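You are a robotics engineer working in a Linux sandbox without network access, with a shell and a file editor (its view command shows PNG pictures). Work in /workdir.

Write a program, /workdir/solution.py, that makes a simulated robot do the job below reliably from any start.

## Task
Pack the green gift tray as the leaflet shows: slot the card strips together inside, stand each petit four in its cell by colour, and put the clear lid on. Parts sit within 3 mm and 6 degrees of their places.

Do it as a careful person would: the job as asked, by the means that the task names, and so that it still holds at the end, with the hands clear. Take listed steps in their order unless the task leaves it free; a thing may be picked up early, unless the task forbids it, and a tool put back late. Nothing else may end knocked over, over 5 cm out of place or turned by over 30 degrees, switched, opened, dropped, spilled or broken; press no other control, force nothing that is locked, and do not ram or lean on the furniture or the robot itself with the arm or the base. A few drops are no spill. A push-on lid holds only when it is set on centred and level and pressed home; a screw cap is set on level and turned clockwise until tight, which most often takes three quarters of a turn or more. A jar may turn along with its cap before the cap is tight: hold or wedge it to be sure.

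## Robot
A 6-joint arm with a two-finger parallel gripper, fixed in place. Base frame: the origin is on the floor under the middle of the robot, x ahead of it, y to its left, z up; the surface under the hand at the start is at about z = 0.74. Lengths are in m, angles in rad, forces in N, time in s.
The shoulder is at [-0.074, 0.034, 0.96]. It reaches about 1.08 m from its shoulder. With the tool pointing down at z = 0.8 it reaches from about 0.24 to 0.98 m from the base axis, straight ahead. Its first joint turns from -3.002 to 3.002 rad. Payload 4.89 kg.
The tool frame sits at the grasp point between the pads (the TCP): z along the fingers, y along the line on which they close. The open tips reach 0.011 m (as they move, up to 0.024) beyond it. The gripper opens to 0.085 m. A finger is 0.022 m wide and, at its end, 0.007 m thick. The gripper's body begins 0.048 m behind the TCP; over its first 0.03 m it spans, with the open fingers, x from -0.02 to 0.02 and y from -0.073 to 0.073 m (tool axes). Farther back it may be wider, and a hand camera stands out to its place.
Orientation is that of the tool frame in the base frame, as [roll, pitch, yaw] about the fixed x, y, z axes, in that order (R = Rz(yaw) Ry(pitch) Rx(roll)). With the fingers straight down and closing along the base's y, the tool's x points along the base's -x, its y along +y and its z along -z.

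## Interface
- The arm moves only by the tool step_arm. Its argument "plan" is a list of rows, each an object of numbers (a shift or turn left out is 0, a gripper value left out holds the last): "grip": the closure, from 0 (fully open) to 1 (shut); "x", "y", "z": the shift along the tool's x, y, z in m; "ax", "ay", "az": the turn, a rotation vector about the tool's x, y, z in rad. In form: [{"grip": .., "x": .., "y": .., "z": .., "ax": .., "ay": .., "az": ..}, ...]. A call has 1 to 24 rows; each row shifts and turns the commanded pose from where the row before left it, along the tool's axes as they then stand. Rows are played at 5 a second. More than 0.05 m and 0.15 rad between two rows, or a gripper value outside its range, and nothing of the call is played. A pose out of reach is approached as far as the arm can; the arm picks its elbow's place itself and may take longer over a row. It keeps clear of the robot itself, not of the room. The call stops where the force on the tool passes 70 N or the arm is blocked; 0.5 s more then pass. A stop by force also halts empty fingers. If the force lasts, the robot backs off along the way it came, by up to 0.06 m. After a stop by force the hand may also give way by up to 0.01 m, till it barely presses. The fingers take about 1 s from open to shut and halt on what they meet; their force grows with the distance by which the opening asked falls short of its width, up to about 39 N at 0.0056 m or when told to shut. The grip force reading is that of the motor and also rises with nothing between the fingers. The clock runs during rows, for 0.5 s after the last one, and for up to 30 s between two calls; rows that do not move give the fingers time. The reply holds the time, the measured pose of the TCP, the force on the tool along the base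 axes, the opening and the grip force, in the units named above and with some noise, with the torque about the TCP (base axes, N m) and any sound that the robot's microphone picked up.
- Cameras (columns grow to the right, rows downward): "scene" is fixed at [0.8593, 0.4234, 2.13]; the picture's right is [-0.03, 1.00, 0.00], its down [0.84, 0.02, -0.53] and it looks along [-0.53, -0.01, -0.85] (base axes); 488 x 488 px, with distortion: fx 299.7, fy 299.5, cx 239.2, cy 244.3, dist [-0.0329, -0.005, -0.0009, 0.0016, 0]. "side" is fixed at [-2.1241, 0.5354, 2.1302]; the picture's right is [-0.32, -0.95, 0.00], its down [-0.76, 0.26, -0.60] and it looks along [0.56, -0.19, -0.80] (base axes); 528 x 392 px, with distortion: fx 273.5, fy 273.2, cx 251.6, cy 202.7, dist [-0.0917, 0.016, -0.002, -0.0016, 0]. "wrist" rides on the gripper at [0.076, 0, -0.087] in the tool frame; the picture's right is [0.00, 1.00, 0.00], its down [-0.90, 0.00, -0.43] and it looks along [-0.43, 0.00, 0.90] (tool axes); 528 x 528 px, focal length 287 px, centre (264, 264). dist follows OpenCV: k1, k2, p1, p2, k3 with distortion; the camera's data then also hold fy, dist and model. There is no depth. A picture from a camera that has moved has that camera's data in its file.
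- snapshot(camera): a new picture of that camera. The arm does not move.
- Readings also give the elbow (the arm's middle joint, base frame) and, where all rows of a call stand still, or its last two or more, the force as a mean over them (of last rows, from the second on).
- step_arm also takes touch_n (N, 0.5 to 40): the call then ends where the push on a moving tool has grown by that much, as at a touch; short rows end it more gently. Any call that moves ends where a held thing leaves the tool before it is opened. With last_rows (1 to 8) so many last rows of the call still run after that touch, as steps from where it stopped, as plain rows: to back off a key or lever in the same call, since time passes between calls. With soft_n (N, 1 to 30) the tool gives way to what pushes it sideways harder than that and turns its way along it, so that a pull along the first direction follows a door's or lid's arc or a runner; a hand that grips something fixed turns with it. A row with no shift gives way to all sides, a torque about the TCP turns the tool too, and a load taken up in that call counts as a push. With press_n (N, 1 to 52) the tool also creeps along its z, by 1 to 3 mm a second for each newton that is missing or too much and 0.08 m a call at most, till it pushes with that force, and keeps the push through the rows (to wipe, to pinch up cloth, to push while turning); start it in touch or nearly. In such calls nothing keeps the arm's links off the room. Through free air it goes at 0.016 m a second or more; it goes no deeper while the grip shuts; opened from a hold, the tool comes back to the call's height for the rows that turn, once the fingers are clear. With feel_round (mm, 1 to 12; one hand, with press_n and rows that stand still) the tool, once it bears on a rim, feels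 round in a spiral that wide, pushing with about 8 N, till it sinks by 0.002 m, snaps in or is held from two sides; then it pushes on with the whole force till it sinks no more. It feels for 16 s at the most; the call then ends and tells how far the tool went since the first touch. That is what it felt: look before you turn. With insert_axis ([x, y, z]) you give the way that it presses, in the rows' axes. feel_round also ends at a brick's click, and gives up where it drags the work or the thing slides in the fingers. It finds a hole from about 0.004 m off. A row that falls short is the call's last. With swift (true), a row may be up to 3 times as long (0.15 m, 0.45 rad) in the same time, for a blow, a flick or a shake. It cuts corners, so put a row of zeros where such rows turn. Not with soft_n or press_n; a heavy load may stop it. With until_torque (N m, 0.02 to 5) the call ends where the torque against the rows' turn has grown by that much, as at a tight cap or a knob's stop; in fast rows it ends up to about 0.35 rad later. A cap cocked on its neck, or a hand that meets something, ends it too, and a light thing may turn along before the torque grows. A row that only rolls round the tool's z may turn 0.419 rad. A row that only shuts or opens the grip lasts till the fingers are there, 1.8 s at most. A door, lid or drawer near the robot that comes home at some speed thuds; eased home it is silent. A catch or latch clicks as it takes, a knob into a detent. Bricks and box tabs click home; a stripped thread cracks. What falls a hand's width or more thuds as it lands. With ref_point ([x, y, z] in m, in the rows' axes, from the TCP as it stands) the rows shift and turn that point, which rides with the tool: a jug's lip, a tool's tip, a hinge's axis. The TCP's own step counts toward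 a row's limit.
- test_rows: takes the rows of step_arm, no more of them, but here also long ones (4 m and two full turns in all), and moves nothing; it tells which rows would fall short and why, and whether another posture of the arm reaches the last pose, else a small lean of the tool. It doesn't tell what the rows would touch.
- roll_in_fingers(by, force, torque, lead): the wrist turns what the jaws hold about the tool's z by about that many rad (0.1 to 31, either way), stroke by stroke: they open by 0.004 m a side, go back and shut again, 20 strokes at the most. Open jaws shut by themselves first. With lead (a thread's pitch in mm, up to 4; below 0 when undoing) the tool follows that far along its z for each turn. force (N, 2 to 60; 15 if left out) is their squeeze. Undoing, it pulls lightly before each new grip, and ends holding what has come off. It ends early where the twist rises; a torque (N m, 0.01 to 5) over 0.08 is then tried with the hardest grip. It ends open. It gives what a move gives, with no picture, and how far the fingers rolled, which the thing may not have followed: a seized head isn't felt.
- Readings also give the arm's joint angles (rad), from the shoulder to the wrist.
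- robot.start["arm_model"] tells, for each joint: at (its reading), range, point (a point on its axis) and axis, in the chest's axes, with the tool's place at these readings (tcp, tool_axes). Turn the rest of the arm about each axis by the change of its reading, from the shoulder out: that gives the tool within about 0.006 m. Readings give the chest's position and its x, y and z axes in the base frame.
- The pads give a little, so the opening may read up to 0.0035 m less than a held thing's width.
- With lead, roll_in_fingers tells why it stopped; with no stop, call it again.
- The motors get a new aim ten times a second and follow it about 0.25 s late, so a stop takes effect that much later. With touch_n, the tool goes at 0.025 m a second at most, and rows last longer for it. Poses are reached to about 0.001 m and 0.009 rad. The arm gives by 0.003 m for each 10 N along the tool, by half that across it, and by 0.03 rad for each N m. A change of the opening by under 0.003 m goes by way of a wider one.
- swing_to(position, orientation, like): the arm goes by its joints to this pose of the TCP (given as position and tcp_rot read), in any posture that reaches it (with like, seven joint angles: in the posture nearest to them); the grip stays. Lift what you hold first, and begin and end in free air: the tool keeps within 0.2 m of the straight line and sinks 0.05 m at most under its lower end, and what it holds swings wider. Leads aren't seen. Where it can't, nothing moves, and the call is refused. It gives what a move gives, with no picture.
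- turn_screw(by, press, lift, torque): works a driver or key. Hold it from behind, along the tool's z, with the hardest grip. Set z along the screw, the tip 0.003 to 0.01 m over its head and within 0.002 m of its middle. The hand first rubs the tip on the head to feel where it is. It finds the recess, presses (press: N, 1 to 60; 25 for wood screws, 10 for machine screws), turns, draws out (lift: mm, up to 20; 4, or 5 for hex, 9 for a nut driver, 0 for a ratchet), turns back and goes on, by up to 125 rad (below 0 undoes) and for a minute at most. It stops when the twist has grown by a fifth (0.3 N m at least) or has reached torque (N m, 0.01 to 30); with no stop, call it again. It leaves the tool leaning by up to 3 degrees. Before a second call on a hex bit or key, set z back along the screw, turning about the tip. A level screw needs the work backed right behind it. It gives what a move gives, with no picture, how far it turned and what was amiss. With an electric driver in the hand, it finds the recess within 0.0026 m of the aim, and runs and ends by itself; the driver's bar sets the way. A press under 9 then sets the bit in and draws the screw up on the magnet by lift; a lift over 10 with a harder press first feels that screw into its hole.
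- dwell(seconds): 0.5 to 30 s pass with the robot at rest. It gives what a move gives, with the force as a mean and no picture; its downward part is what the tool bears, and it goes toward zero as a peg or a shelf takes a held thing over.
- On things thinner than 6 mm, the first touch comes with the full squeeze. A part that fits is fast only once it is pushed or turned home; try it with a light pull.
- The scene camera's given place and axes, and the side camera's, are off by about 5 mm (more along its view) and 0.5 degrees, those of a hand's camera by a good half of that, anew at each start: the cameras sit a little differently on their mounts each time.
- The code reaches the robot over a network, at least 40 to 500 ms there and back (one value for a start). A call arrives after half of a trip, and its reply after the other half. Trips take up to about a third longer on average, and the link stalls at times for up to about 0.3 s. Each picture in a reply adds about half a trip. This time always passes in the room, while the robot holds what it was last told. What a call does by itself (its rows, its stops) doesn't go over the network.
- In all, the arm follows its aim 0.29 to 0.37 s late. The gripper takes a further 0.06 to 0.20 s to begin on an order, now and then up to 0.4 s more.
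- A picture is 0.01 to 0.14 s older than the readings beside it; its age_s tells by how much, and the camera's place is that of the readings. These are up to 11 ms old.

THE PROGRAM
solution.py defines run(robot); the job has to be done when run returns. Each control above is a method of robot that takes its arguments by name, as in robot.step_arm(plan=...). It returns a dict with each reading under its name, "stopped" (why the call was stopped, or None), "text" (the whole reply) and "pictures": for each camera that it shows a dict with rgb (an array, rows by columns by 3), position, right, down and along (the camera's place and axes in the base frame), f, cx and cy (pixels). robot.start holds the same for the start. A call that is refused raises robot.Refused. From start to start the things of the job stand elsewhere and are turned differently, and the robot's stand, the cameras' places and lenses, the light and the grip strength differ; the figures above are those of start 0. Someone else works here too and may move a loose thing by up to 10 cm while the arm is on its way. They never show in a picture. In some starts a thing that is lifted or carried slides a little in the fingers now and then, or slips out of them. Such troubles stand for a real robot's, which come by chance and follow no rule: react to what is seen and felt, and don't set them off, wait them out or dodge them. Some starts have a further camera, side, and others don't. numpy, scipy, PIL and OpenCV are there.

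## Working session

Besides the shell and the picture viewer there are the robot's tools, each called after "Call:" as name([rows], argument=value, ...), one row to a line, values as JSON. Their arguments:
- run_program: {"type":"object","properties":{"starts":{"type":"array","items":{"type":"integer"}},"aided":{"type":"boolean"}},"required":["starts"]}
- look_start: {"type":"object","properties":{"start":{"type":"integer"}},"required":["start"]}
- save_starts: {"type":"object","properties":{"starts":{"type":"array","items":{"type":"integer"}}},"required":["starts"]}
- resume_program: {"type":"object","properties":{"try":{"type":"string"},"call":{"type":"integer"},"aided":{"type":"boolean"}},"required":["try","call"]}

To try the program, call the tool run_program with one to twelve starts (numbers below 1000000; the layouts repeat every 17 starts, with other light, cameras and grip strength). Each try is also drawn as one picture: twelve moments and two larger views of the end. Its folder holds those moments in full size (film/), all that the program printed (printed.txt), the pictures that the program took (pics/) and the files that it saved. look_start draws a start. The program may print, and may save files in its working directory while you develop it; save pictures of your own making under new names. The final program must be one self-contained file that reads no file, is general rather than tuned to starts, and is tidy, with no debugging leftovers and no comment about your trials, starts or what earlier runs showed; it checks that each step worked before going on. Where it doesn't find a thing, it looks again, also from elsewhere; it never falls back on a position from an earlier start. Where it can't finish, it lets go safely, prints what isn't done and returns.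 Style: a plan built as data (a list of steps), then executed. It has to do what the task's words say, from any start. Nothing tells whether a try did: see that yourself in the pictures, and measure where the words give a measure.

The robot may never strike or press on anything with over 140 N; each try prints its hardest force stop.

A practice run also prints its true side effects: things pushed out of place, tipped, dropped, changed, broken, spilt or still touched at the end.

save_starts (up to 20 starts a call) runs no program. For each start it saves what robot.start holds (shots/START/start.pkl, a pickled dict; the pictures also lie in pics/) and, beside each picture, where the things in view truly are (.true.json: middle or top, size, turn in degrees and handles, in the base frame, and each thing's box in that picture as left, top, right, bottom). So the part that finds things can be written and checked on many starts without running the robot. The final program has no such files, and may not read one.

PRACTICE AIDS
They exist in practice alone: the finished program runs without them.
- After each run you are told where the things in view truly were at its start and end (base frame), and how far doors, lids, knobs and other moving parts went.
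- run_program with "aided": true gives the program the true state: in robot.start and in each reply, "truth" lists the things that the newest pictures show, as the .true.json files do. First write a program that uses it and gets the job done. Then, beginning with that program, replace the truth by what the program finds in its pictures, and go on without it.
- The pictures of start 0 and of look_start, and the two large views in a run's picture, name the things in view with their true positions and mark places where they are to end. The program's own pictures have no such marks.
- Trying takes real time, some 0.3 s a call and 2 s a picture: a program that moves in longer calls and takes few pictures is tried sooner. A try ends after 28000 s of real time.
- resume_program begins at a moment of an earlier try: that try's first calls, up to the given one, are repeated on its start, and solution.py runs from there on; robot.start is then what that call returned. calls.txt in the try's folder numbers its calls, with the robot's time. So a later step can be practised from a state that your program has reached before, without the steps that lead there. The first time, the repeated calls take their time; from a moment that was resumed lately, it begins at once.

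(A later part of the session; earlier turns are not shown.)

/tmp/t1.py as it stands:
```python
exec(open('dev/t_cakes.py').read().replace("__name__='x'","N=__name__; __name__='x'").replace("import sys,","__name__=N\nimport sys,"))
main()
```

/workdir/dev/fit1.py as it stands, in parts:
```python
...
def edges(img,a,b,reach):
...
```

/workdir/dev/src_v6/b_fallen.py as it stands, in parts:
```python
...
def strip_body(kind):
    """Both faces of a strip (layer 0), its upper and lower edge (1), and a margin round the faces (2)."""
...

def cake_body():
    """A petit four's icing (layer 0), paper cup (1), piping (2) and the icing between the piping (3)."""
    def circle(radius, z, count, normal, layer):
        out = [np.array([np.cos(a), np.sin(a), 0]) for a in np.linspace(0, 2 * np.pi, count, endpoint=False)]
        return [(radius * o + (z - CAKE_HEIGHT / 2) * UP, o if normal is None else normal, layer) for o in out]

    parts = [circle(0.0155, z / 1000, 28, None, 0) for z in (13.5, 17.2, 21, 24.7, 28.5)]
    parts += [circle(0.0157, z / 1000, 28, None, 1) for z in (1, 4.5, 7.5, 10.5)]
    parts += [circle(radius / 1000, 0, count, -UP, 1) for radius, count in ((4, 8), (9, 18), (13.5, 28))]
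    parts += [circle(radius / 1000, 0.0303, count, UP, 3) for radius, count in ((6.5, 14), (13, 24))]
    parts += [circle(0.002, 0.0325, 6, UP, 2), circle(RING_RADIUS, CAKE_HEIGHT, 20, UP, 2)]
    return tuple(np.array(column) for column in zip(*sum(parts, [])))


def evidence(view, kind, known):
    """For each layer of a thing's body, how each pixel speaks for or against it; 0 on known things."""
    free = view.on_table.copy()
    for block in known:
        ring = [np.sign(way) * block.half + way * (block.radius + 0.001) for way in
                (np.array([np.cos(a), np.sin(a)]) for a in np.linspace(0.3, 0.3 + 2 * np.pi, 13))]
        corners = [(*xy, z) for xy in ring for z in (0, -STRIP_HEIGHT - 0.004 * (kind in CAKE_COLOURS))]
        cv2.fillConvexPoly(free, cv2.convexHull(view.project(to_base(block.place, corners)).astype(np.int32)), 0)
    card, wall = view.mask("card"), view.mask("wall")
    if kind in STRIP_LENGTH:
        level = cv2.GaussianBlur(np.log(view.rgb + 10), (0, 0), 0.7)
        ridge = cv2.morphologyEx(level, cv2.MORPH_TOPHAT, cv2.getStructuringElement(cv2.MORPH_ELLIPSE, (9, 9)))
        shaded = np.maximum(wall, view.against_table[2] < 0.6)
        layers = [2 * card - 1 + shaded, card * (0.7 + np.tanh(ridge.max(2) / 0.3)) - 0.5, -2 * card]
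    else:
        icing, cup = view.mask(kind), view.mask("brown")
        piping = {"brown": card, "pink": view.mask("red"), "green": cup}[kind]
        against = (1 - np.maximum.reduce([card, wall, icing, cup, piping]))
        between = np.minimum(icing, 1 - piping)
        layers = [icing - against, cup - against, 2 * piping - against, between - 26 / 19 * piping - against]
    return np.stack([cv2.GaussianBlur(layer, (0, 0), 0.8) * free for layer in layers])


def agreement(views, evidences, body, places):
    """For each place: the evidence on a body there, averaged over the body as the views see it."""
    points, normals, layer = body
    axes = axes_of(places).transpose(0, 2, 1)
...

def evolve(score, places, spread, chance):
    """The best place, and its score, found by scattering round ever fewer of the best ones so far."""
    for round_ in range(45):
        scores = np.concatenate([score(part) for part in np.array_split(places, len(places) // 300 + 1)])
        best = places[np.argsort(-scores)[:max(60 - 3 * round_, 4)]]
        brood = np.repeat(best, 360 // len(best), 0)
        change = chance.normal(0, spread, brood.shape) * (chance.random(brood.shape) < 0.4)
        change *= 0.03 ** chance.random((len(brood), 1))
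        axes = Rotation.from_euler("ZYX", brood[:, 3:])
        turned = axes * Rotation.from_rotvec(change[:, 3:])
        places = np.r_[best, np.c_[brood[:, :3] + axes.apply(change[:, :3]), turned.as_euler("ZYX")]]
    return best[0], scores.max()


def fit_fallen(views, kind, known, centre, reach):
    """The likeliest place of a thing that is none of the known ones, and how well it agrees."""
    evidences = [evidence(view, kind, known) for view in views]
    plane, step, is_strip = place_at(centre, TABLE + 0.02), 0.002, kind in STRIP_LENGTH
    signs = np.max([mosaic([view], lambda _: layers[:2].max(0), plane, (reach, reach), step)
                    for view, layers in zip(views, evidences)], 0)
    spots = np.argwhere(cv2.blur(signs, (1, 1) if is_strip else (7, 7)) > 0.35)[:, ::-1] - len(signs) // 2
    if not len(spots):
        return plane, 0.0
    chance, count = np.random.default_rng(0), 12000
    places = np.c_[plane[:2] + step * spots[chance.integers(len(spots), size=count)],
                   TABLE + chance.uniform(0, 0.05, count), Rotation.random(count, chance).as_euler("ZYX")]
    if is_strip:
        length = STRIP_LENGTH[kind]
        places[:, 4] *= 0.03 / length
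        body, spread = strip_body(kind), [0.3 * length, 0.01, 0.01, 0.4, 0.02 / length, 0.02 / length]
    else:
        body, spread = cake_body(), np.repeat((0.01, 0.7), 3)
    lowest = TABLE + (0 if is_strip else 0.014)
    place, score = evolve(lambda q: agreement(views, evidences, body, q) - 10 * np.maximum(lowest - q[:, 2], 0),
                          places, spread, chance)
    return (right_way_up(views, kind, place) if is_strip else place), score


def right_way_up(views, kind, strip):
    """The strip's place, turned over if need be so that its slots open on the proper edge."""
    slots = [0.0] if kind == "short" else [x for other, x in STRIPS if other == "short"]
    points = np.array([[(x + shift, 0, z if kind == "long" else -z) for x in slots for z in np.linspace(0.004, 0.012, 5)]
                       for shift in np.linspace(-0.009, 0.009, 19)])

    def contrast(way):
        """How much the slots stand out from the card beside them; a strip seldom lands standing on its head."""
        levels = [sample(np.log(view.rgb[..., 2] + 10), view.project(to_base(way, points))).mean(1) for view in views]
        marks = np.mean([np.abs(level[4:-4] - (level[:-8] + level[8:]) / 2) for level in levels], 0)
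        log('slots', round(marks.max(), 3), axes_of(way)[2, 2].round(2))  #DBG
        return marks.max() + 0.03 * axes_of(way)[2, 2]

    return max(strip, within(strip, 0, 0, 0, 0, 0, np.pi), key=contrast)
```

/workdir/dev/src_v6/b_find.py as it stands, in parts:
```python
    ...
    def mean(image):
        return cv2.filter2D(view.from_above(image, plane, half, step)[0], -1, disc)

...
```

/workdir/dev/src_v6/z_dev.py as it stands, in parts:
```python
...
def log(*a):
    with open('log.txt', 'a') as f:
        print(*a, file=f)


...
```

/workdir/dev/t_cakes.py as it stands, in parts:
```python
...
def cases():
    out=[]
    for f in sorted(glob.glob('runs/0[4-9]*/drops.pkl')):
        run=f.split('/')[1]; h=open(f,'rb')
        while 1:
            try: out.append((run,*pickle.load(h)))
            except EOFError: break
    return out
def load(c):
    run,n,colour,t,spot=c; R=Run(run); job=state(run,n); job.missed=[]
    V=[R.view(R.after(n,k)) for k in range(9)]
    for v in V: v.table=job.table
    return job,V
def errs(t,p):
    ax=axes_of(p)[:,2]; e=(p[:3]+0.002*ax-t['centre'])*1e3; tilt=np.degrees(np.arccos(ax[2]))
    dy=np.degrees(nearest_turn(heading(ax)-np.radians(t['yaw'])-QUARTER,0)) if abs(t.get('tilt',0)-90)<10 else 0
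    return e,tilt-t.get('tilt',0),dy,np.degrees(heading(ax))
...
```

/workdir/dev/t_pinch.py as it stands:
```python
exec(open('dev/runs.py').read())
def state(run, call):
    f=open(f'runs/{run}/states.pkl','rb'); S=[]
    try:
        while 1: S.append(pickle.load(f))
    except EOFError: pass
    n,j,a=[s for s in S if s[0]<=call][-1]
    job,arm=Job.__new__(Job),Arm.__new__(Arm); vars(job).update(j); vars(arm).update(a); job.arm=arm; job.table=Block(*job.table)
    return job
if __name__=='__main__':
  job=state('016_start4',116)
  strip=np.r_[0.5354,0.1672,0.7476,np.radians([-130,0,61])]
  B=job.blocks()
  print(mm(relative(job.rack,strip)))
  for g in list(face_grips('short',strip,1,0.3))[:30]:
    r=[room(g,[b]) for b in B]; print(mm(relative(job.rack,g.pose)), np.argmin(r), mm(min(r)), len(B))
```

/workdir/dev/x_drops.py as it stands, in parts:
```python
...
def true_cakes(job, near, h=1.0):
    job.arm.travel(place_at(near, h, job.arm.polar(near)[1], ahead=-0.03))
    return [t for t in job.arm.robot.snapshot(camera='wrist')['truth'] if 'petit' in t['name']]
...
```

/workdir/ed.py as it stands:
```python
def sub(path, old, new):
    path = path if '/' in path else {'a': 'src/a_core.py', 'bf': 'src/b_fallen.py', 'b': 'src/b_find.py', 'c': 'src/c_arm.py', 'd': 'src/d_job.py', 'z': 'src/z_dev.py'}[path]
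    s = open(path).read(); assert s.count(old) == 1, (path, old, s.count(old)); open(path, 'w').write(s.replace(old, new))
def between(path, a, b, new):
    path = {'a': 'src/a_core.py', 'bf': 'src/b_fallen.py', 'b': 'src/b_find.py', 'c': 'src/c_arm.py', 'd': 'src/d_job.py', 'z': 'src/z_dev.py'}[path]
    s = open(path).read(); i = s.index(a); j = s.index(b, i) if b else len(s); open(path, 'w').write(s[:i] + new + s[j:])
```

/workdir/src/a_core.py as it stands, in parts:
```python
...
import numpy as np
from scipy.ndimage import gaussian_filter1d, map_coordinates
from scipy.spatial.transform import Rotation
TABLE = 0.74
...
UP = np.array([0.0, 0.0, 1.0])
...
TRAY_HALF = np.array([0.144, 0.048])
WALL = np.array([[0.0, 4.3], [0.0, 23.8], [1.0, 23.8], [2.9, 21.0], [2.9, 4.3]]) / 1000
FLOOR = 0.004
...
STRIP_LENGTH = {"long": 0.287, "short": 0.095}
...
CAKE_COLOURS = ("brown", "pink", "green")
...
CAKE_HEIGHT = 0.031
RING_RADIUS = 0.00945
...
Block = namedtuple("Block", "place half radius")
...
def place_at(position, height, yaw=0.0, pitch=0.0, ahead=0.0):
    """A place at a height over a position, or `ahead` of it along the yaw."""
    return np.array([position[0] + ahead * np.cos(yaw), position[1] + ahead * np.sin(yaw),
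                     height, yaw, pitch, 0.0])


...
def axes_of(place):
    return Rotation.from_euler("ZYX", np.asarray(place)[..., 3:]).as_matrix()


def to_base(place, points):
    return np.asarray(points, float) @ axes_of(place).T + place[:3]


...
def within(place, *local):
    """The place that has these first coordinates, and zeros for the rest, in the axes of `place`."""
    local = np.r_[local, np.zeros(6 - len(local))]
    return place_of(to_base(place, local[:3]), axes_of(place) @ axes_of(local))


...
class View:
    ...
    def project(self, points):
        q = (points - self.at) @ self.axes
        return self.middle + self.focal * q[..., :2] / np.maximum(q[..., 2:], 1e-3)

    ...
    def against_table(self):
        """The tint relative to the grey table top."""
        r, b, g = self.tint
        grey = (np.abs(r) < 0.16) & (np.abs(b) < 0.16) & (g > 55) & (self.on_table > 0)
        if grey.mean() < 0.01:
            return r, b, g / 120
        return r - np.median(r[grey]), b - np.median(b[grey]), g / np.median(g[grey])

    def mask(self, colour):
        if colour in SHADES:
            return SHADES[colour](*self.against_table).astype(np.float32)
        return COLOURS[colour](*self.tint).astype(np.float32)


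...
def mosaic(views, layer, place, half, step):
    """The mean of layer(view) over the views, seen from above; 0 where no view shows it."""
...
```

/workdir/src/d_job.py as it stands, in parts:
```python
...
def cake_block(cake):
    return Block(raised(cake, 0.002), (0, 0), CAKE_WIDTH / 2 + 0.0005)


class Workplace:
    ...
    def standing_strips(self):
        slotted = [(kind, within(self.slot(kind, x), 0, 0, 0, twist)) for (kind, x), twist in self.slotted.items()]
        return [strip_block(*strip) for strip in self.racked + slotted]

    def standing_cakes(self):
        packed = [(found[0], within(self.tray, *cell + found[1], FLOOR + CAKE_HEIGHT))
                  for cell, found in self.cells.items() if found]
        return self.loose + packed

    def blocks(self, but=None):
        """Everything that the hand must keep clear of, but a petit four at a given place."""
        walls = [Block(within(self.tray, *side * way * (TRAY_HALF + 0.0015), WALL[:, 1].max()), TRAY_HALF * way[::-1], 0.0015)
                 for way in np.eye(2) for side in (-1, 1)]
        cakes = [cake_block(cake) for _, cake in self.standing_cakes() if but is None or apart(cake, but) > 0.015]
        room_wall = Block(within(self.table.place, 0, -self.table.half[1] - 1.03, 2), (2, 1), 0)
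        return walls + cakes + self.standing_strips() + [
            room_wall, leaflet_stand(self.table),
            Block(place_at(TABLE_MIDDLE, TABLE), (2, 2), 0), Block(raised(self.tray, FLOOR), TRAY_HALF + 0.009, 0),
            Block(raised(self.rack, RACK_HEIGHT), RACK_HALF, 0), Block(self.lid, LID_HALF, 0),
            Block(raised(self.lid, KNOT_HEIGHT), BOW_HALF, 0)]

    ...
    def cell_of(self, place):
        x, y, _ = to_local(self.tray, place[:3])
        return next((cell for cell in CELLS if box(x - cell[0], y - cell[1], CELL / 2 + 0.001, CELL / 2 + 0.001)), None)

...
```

View /workdir/v/a.png

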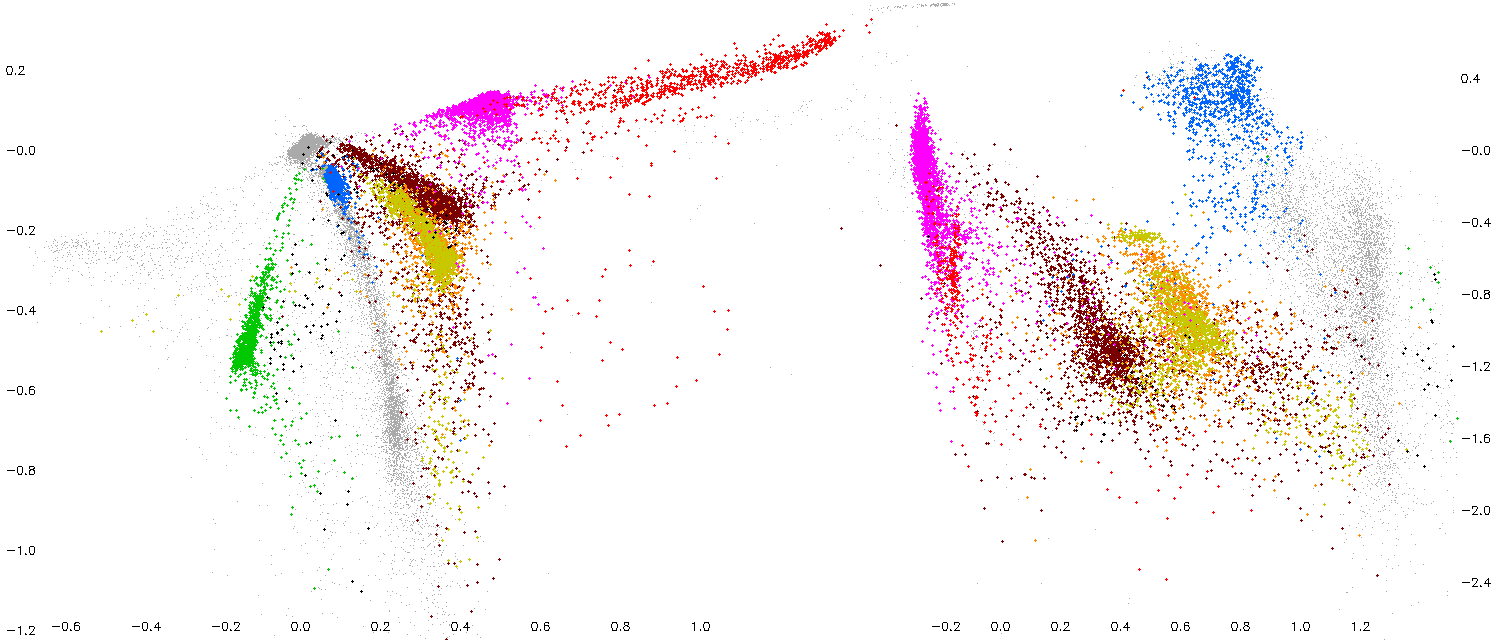

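```bash
cd /workdir && cat > /tmp/e1.py <<'EOF'
from ed import *
between('bf','def cake_body','def evolve','''def cake_body():
    """A petit four's icing (layer 0), cup (1), the cup's pleats (2), piping (3) and the icing round that (4)."""
    def circle(radius, z, count, normal, layer):
        out = [np.array([np.cos(a), np.sin(a), 0]) for a in np.linspace(0, 2 * np.pi, count, endpoint=False) + 700 * z]
        return [(radius * o + (z - CAKE_HEIGHT / 2) * UP, o if normal is None else normal, layer) for o in out]

    sides = (1.7, 2), (5.2, 2), (8.5, 1), (11.2, 1), (14.5, 0), (17.8, 0), (21, 0), (24.3, 0), (27.6, 0)
    parts = [circle(0.0161, z / 1000, 28, None, layer) for z, layer in sides]
    parts += [circle(radius / 1000, 0, count, -UP, 1) for radius, count in ((3, 7), (8.5, 22), (13.5, 34))]
    parts += [circle(radius / 1000, 0.0303, count, UP, 4) for radius, count in ((6.5, 14), (13, 24))]
    parts += [circle(0.002, 0.0335, 6, UP, 3), circle(RING_RADIUS, CAKE_HEIGHT, 20, UP, 3)]
    return tuple(np.array(column) for column in zip(*sum(parts, [])))


def skyline(view, blocks, margin):
    """For each pixel, the height of the highest of these blocks that it shows, or 0."""
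    heights = np.zeros(view.clear.shape, np.float32)
    ways = [np.array([np.cos(a), np.sin(a), 0]) for a in np.linspace(0.3, 0.3 + 2 * np.pi, 13)]
    outlines = [to_base(block.place, [np.sign(way) * [*block.half, 0] + way * (block.radius + margin) for way in ways])
                for block in blocks]
    for z in np.arange(TABLE + FLOOR, TABLE + 0.06, 0.001):
        for outline in outlines:
            if -0.035 < z - outline[0, 2] <= 0.0005:
                pixels = view.project(outline * (1 - UP) + z * UP)
                cv2.fillConvexPoly(heights, np.round(pixels).astype(np.int32), float(z))
    return heights


def window(values, low, high, blur):
    """1 between two bounds and 0 outside, with soft edges."""
    return np.clip(np.minimum(values - low, high - values) / blur + 0.5, 0, 1)


def strip_evidence(view):
    """For each layer of a strip's body, how each pixel speaks for or against it."""
    card, shaded = view.mask("card"), np.maximum(view.mask("wall"), view.against_table[2] < 0.6)
    level = cv2.GaussianBlur(np.log(view.rgb + 10), (0, 0), 0.7)
    ridge = cv2.morphologyEx(level, cv2.MORPH_TOPHAT, cv2.getStructuringElement(cv2.MORPH_ELLIPSE, (9, 9)))
    return [[2 * card - 1 + shaded, card * (0.7 + np.tanh(ridge.max(2) / 0.3)) - 0.5, -2 * card]]


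def cake_evidence(view):
    """The same for a petit four of each colour."""
    r, b, g = view.against_table
    hue, depth = np.arctan2(-b, r), np.hypot(r, b)
    brown = window(hue, -0.03, 0.97, 0.2) * window(depth, 0.12, 0.9, 0.06) * window(g, 0, 0.75, 0.15)
    cup = brown * window(hue, 0.48, 2, 0.2)
    pink = window(hue, -0.5, -0.04, 0.1) * window(depth, 0.18, 0.65, 0.1)
    green = window(hue, 1.6, 2.05, 0.15) * window(depth, 0.18, 1, 0.1) * window(g, 0.4, 9, 0.1)
    red = window(hue, -0.4, 0.2, 0.1) * window(depth, 0.65, 9, 0.1)
    cream = window(hue, 0.4, 1.1, 0.1) * window(depth, 0.07, 0.22, 0.03) * window(g, 0.6, 9, 0.1)
    layers = []
    for icing, piping in ((brown - cup, cream), (pink, red), (green, window(g, 0, 0.55, 0.15) * (1 - green))):
        either, top = np.maximum(icing, cup) + np.minimum(icing, cup), np.maximum(icing, piping)
        chocolate = icing is not pink and icing is not green
        layers.append([2 * icing - 1 + 1.2 * cup * chocolate, 2 * cup - 1 + (1.2 if chocolate else 0.5) * icing,
                       2 * np.minimum(either, 1) - 1, 2 * piping + 0.5 * top - 1, 2 * icing - 1 + 0.3 * piping])
    return layers


def agreement(views, evidences, body, places):
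    """For each kind of thing and each place: the evidence on a body there, as far as the views see it."""
    points, normals, layer = body
    axes = axes_of(places).transpose(0, 2, 1)
    points, normals = places[:, None, :3] + points @ axes, normals @ axes
    total = 0
    for view, (layers, hidden_below) in zip(views, evidences):
        rays = view.at - points
        facing = np.maximum((rays * normals).sum(-1) / np.linalg.norm(rays, axis=-1), 0)
        column, row = np.moveaxis(np.clip(view.project(points) + 0.5, 0, len(view.rgb) - 1).astype(int), 2, 0)
        total = total + (facing * (points[..., 2] > hidden_below[row, column]) * layers[:, layer, row, column]).mean(-1)
    return total / len(views)


''')
between('bf','def fit_fallen','def right_way_up','''def fit_fallen(views, kind, known, screens, centre, reach):
    """The likeliest kind and place of a fallen strip or "cake", and how well they agree with the views.

    Pixels that show known things tell nothing, and screens hide what lies behind them.
    """
    is_strip, evidences = kind in STRIP_LENGTH, []
    for view in views:
        free = view.on_table * (skyline(view, known, 0.001) == 0)
        layers = np.float32(strip_evidence(view) if is_strip else cake_evidence(view))
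        evidences.append((gaussian_filter(layers, (0, 0, 0.8, 0.8)) * np.float32(free), skyline(view, screens, 0.0003)))
    plane, step = place_at(centre, TABLE + 0.02), 0.002
    signs = np.max([mosaic([view], lambda _: layers[:, :2].max((0, 1)), plane, (reach, reach), step)
                    for view, (layers, _) in zip(views, evidences)], 0)
    spots = np.argwhere(cv2.blur(signs, (1, 1) if is_strip else (7, 7)) > 0.35)[:, ::-1] - len(signs) // 2
    if not len(spots):
        return kind, plane, 0.0
    chance, count = np.random.default_rng(0), 12000
    lowest, highest = TABLE + np.array((0, 0.05) if is_strip else (0.014, 0.065))
    places = np.c_[plane[:2] + step * spots[chance.integers(len(spots), size=count)],
                   chance.uniform(lowest, highest, count), Rotation.random(count, chance).as_euler("ZYX")]
    if is_strip:
        length = STRIP_LENGTH[kind]
        places[:, 4] *= 0.03 / length
        body, spread = strip_body(kind), [0.3 * length, 0.01, 0.01, 0.4, 0.02 / length, 0.02 / length]
    else:
        body, spread = cake_body(), np.repeat((0.01, 0.7), 3)

    def score(candidates):
        return agreement(views, evidences, body, candidates).max(0) - 10 * np.maximum(lowest - candidates[:, 2], 0)

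    place, best = evolve(score, places, spread, chance)
    if is_strip:
        return kind, right_way_up(views, kind, place), best
    return CAKE_COLOURS[agreement(views, evidences, body, place[None]).argmax()], place, best


''')
sub('a','import gaussian_filter1d,','import gaussian_filter, gaussian_filter1d,')
sub('d','''    def blocks(self, but=None):
        """Everything that the hand must keep clear of, but a petit four at a given place."""
        walls = [Block(within(self.tray, *side * way * (TRAY_HALF + 0.0015), WALL[:, 1].max()), TRAY_HALF * way[::-1], 0.0015)
                 for way in np.eye(2) for side in (-1, 1)]
''','''    def walls(self):
        middles = [side * way * (TRAY_HALF + 0.0015) for way in np.eye(2) for side in (-1, 1)]
        return [Block(within(self.tray, *middle, WALL[:, 1].max()), TRAY_HALF * (middle == 0), 0.0015)
                for middle in middles]

    def blocks(self, but=None):
        """Everything that the hand must keep clear of, but a petit four at a given place."""
''')
sub('d','return walls + cakes','return self.walls() + cakes')
EOF
cp -r src dev/src_v7; python3 /tmp/e1.py; python3 - <<'EOF'
s=open('/workdir/dev/t_cakes.py').read()
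s=s[:s.index('def errs')]+'''TRUE=pickle.load(open('dev/true_cakes.pkl','rb'))
def one(c):
    run,n,colour,t,spot=c; job,V=load(c); T=TRUE[run,n]
    s=f"{run[9:]:>2}:{n} {colour:5} {'cell' if job.cell_of(T) else '    '} z{T[2]*1e3:.0f} t{t.get('tilt',0):3}"; P=[]
    for views,reach in SETS(V):
        k,p,sc=FIT(job,views,spot,reach); e=(p-T)*1e3; P.append(p); ang=np.degrees(np.arccos(np.clip(axes_of(p)[:,2]@axes_of(T)[:,2],-1,1)))
        s+=f" | {' ' if k==colour else k[0]} {sc:.3f} e{np.hypot(*e[:2]):4.1f} z{e[2]:5.1f} a{ang:4.0f}"
    return s,P
def SETS(V): return [(V[:3],0.02),(V[3:6],0.02),(V[3:6]+V[7:8],0.02)]
def FIT(job,views,spot,reach): return fit_fallen(views,'cake',[cake_block(c) for _,c in job.standing_cakes()],job.walls()+job.standing_strips(),spot,reach)
def main():
    C=cases(); t0=time.time()
    with mp.Pool(2) as pool: R=pool.map(one,C)
    for s,_ in R: print(s)
    pickle.dump([p for _,p in R],open('/tmp/fits.pkl','wb')); print(round(time.time()-t0))
'''
open('/workdir/dev/t_cakes.py','w').write(s)
EOF
OMP_NUM_THREADS=1 python3 /tmp/t1.py
```

```text
10:279 brown cell z785 t  0 |   0.053 e 1.5 z -1.2 a 166 |   0.096 e 0.3 z  1.4 a   1 |   0.031 e 0.6 z -0.8 a 170
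10:322 green cell z760 t 91 |   0.089 e 2.8 z -0.8 a  13 |   0.085 e 2.3 z  1.0 a  11 |   0.096 e 0.7 z -0.0 a   4
10:365 pink       z798 t  0 |   0.136 e 0.8 z  0.9 a   2 |   0.145 e 0.2 z  0.9 a   1 |   0.155 e 0.3 z  0.9 a   2
10:408 brown cell z786 t  0 |   0.055 e 0.6 z -0.3 a   2 |   0.013 e17.7 z  1.4 a  62 |   0.104 e 1.2 z  0.3 a   3
15:205 brown      z760 t 91 |   0.112 e 2.4 z -2.0 a   6 |   0.105 e 1.4 z -1.1 a   6 |   0.116 e 0.6 z -2.0 a   4
15:248 brown cell z760 t 91 |   0.136 e 1.6 z -1.0 a   7 |   0.115 e 0.5 z -0.1 a   2 |   0.120 e 0.3 z -0.6 a   4
15:292 pink       z763 t158 | b 0.048 e 1.8 z -3.2 a   5 |   0.086 e 2.2 z  1.9 a   7 |   0.091 e 0.8 z -0.6 a   6
15:353 brown      z760 t 91 |   0.140 e 1.3 z -2.7 a   4 |   0.108 e 1.0 z -1.6 a   5 |   0.119 e 0.9 z -1.3 a   5
15:396 pink  cell z760 t 91 |   0.102 e 1.2 z -0.8 a   4 |   0.097 e 1.4 z -0.5 a   5 |   0.110 e 1.5 z -0.5 a   6
15:439 green      z760 t 91 |   0.036 e 1.9 z  0.5 a  12 |   0.042 e 0.9 z  1.1 a   7 |   0.052 e 1.0 z  0.9 a   7
16:310 pink       z802 t158 | b 0.044 e 0.8 z -1.8 a  83 |   0.075 e 0.5 z -1.0 a   8 | b 0.039 e 1.4 z  1.1 a  73
16:381 brown cell z760 t 91 |   0.125 e 1.3 z  0.5 a   4 |   0.098 e 2.0 z -0.2 a   7 |   0.109 e 1.5 z -0.0 a   6
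 3:202 green cell z760 t 91 |   0.106 e 3.4 z  2.6 a  16 |   0.100 e 1.0 z  0.3 a   5 |   0.111 e 1.9 z  0.7 a   8
 3:245 brown      z757 t 96 |   0.133 e 2.3 z -1.2 a  11 |   0.124 e 1.1 z -1.1 a   7 |   0.130 e 1.1 z -1.2 a   7
 3:314 pink       z756 t 91 |   0.097 e 1.1 z  0.2 a   6 |   0.103 e 0.4 z  0.1 a   3 |   0.115 e 0.6 z  0.2 a   5
 3:357 green      z756 t 91 |   0.138 e 1.0 z  0.2 a   5 |   0.145 e 0.5 z  0.0 a   3 |   0.150 e 0.2 z  0.4 a   3
 3:400 pink       z798 t  0 |   0.164 e 0.4 z  0.9 a   2 |   0.166 e 0.6 z  1.0 a   1 |   0.174 e 0.8 z  1.0 a   1
 3:479 pink  cell z760 t 91 |   0.091 e 0.6 z -0.7 a   8 |   0.092 e 1.6 z  0.6 a  11 |   0.106 e 0.4 z  0.3 a   7
 7:201 pink       z760 t 91 |   0.102 e 0.0 z -0.6 a   3 |   0.121 e 0.6 z -0.2 a   2 |   0.129 e 0.6 z -0.4 a   1
 7:244 brown cell z763 t158 |   0.155 e 3.0 z -1.7 a  32 |   0.139 e 3.9 z -2.7 a  40 |   0.146 e 3.4 z -2.3 a  39
 7:287 pink  cell z760 t 91 |   0.064 e 1.4 z  0.7 a   6 |   0.076 e 0.8 z -1.4 a   5 |   0.091 e 0.7 z -1.1 a   5
 7:348 green      z760 t 91 |   0.117 e 0.4 z  0.5 a   2 |   0.132 e 0.0 z -0.5 a   2 |   0.136 e 0.3 z -0.2 a   2
 7:391 green      z759 t158 |   0.086 e 0.2 z -0.9 a   3 |   0.104 e 1.2 z  0.6 a   3 |   0.114 e 1.4 z  0.6 a   3
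 7:456 brown cell z760 t 91 |   0.101 e 0.7 z -0.8 a   8 |   0.095 e 2.4 z -0.3 a  12 |   0.106 e 1.5 z -0.1 a   8
 8:246 pink       z756 t 91 |   0.061 e 1.0 z -0.5 a   8 |   0.082 e 0.6 z  0.8 a   5 |   0.077 e 0.7 z  0.5 a   5
 8:313 pink  cell z760 t 91 |   0.109 e 0.7 z  0.3 a   4 |   0.113 e 0.8 z  0.1 a   6 |   0.121 e 1.6 z  0.1 a   9
 8:356 brown cell z760 t 91 |   0.121 e 3.5 z -0.4 a  20 |   0.107 e 3.4 z  0.1 a  20 |   0.113 e 2.0 z -0.1 a  17
 8:417 brown cell z760 t 91 |   0.123 e 1.6 z -0.4 a   8 |   0.105 e 1.8 z  0.1 a   9 |   0.115 e 1.2 z  0.3 a   8
311
```

```bash
cd /workdir && wc -l src/*.py && cat src/b_fallen.py
```

```text
  413 src/a_core.py
  157 src/b_fallen.py
  209 src/b_find.py
  297 src/c_arm.py
  763 src/d_job.py
   57 src/z_dev.py
 1896 total


# ---------------------------------------------------------------- things that have fallen
# A fallen thing's place is its middle, with z toward what should be its top. Its "body" is a set
# of points on it, with their normals and the layer of evidence that each is scored on.


def strip_body(kind):
    """Both faces of a strip (layer 0), its upper and lower edge (1), and a margin round the faces (2)."""
    half, high = STRIP_LENGTH[kind] / 2, STRIP_HEIGHT / 2
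    along = np.linspace(-1, 1, 96 if kind == "short" else 144) * (half - 0.0005)
    face = [(x, (k % 6 / 2.5 - 1) * (high - 0.001), 0) for k, x in enumerate(along)]
    face += [(x, side * (high + 0.0015), 2) for x in along[3::6] for side in (-1, 1)]
    face += [(side * (half + 0.0015), z, 2) for z in np.linspace(-high, high, 8) for side in (-1, 1)]
    parts = [((x, side * STRIP_THICKNESS / 2, z), (0, side, 0), layer) for x, z, layer in face for side in (-1, 1)]
    parts += [((x, 0, side * high), side * UP, 1) for x in along[1::3] for side in (-1, 1)]
    return tuple(np.array(column) for column in zip(*parts))


def cake_body():
    """A petit four's icing (layer 0), cup (1), the cup's pleats (2), piping (3) and the icing round that (4)."""
    def circle(radius, z, count, normal, layer):
        out = [np.array([np.cos(a), np.sin(a), 0]) for a in np.linspace(0, 2 * np.pi, count, endpoint=False) + 700 * z]
        return [(radius * o + (z - CAKE_HEIGHT / 2) * UP, o if normal is None else normal, layer) for o in out]

    sides = (1.7, 2), (5.2, 2), (8.5, 1), (11.2, 1), (14.5, 0), (17.8, 0), (21, 0), (24.3, 0), (27.6, 0)
    parts = [circle(0.0161, z / 1000, 28, None, layer) for z, layer in sides]
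    parts += [circle(radius / 1000, 0, count, -UP, 1) for radius, count in ((3, 7), (8.5, 22), (13.5, 34))]
    parts += [circle(radius / 1000, 0.0303, count, UP, 4) for radius, count in ((6.5, 14), (13, 24))]
    parts += [circle(0.002, 0.0335, 6, UP, 3), circle(RING_RADIUS, CAKE_HEIGHT, 20, UP, 3)]
    return tuple(np.array(column) for column in zip(*sum(parts, [])))


def skyline(view, blocks, margin):
    """For each pixel, the height of the highest of these blocks that it shows, or 0."""
    heights = np.zeros(view.clear.shape, np.float32)
    ways = [np.array([np.cos(a), np.sin(a), 0]) for a in np.linspace(0.3, 0.3 + 2 * np.pi, 13)]
    outlines = [to_base(block.place, [np.sign(way) * [*block.half, 0] + way * (block.radius + margin) for way in ways])
                for block in blocks]
    for z in np.arange(TABLE + FLOOR, TABLE + 0.06, 0.001):
        for outline in outlines:
            if -0.035 < z - outline[0, 2] <= 0.0005:
                pixels = view.project(outline * (1 - UP) + z * UP)
                cv2.fillConvexPoly(heights, np.round(pixels).astype(np.int32), float(z))
    return heights


def window(values, low, high, blur):
    """1 between two bounds and 0 outside, with soft edges."""
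    return np.clip(np.minimum(values - low, high - values) / blur + 0.5, 0, 1)


def strip_evidence(view):
    """For each layer of a strip's body, how each pixel speaks for or against it."""
    card, shaded = view.mask("card"), np.maximum(view.mask("wall"), view.against_table[2] < 0.6)
    level = cv2.GaussianBlur(np.log(view.rgb + 10), (0, 0), 0.7)
    ridge = cv2.morphologyEx(level, cv2.MORPH_TOPHAT, cv2.getStructuringElement(cv2.MORPH_ELLIPSE, (9, 9)))
    return [[2 * card - 1 + shaded, card * (0.7 + np.tanh(ridge.max(2) / 0.3)) - 0.5, -2 * card]]


def cake_evidence(view):
    """The same for a petit four of each colour."""
    r, b, g = view.against_table
    hue, depth = np.arctan2(-b, r), np.hypot(r, b)
    brown = window(hue, -0.03, 0.97, 0.2) * window(depth, 0.12, 0.9, 0.06) * window(g, 0, 0.75, 0.15)
    cup = brown * window(hue, 0.48, 2, 0.2)
    pink = window(hue, -0.5, -0.04, 0.1) * window(depth, 0.18, 0.65, 0.1)
    green = window(hue, 1.6, 2.05, 0.15) * window(depth, 0.18, 1, 0.1) * window(g, 0.4, 9, 0.1)
    red = window(hue, -0.4, 0.2, 0.1) * window(depth, 0.65, 9, 0.1)
    cream = window(hue, 0.4, 1.1, 0.1) * window(depth, 0.07, 0.22, 0.03) * window(g, 0.6, 9, 0.1)
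    layers = []
    for icing, piping in ((brown - cup, cream), (pink, red), (green, window(g, 0, 0.55, 0.15) * (1 - green))):
        either, top = np.maximum(icing, cup) + np.minimum(icing, cup), np.maximum(icing, piping)
        chocolate = icing is not pink and icing is not green
        layers.append([2 * icing - 1 + 1.2 * cup * chocolate, 2 * cup - 1 + (1.2 if chocolate else 0.5) * icing,
                       2 * np.minimum(either, 1) - 1, 2 * piping + 0.5 * top - 1, 2 * icing - 1 + 0.3 * piping])
    return layers


def agreement(views, evidences, body, places):
    """For each kind of thing and each place: the evidence on a body there, as far as the views see it."""
    points, normals, layer = body
    axes = axes_of(places).transpose(0, 2, 1)
    points, normals = places[:, None, :3] + points @ axes, normals @ axes
    total = 0
    for view, (layers, hidden_below) in zip(views, evidences):
        rays = view.at - points
        facing = np.maximum((rays * normals).sum(-1) / np.linalg.norm(rays, axis=-1), 0)
        column, row = np.moveaxis(np.clip(view.project(points) + 0.5, 0, len(view.rgb) - 1).astype(int), 2, 0)
        total = total + (facing * (points[..., 2] > hidden_below[row, column]) * layers[:, layer, row, column]).mean(-1)
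    return total / len(views)


def evolve(score, places, spread, chance):
    """The best place, and its score, found by scattering round ever fewer of the best ones so far."""
    for round_ in range(45):
        scores = np.concatenate([score(part) for part in np.array_split(places, len(places) // 300 + 1)])
        best = places[np.argsort(-scores)[:max(60 - 3 * round_, 4)]]
        brood = np.repeat(best, 360 // len(best), 0)
        change = chance.normal(0, spread, brood.shape) * (chance.random(brood.shape) < 0.4)
        change *= 0.03 ** chance.random((len(brood), 1))
        axes = Rotation.from_euler("ZYX", brood[:, 3:])
        turned = axes * Rotation.from_rotvec(change[:, 3:])
        places = np.r_[best, np.c_[brood[:, :3] + axes.apply(change[:, :3]), turned.as_euler("ZYX")]]
    return best[0], scores.max()


def fit_fallen(views, kind, known, screens, centre, reach):
    """The likeliest kind and place of a fallen strip or "cake", and how well they agree with the views.

    Pixels that show known things tell nothing, and screens hide what lies behind them.
    """
    is_strip, evidences = kind in STRIP_LENGTH, []
    for view in views:
        free = view.on_table * (skyline(view, known, 0.001) == 0)
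        layers = np.float32(strip_evidence(view) if is_strip else cake_evidence(view))
        evidences.append((gaussian_filter(layers, (0, 0, 0.8, 0.8)) * np.float32(free), skyline(view, screens, 0.0003)))
    plane, step = place_at(centre, TABLE + 0.02), 0.002
    signs = np.max([mosaic([view], lambda _: layers[:, :2].max((0, 1)), plane, (reach, reach), step)
                    for view, (layers, _) in zip(views, evidences)], 0)
    spots = np.argwhere(cv2.blur(signs, (1, 1) if is_strip else (7, 7)) > 0.35)[:, ::-1] - len(signs) // 2
    if not len(spots):
        return kind, plane, 0.0
    chance, count = np.random.default_rng(0), 12000
    lowest, highest = TABLE + np.array((0, 0.05) if is_strip else (0.014, 0.065))
    places = np.c_[plane[:2] + step * spots[chance.integers(len(spots), size=count)],
                   chance.uniform(lowest, highest, count), Rotation.random(count, chance).as_euler("ZYX")]
    if is_strip:
        length = STRIP_LENGTH[kind]
        places[:, 4] *= 0.03 / length
        body, spread = strip_body(kind), [0.3 * length, 0.01, 0.01, 0.4, 0.02 / length, 0.02 / length]
    else:
        body, spread = cake_body(), np.repeat((0.01, 0.7), 3)

    def score(candidates):
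        return agreement(views, evidences, body, candidates).max(0) - 10 * np.maximum(lowest - candidates[:, 2], 0)

    place, best = evolve(score, places, spread, chance)
    if is_strip:
        return kind, right_way_up(views, kind, place), best
    return CAKE_COLOURS[agreement(views, evidences, body, place[None]).argmax()], place, best


def right_way_up(views, kind, strip):
    """The strip's place, turned over if need be so that its slots open on the proper edge."""
    slots = [0.0] if kind == "short" else [x for other, x in STRIPS if other == "short"]
    points = np.array([[(x + shift, 0, z if kind == "long" else -z) for x in slots for z in np.linspace(0.004, 0.012, 5)]
                       for shift in np.linspace(-0.009, 0.009, 19)])

    def contrast(way):
        """How much the slots stand out from the card beside them; a strip seldom lands standing on its head."""
        levels = [sample(np.log(view.rgb[..., 2] + 10), view.project(to_base(way, points))).mean(1) for view in views]
        marks = np.mean([np.abs(level[4:-4] - (level[:-8] + level[8:]) / 2) for level in levels], 0)
        log('slots', round(marks.max(), 3), axes_of(way)[2, 2].round(2))  #DBG
        return marks.max() + 0.03 * axes_of(way)[2, 2]

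    return max(strip, within(strip, 0, 0, 0, 0, 0, np.pi), key=contrast)
```

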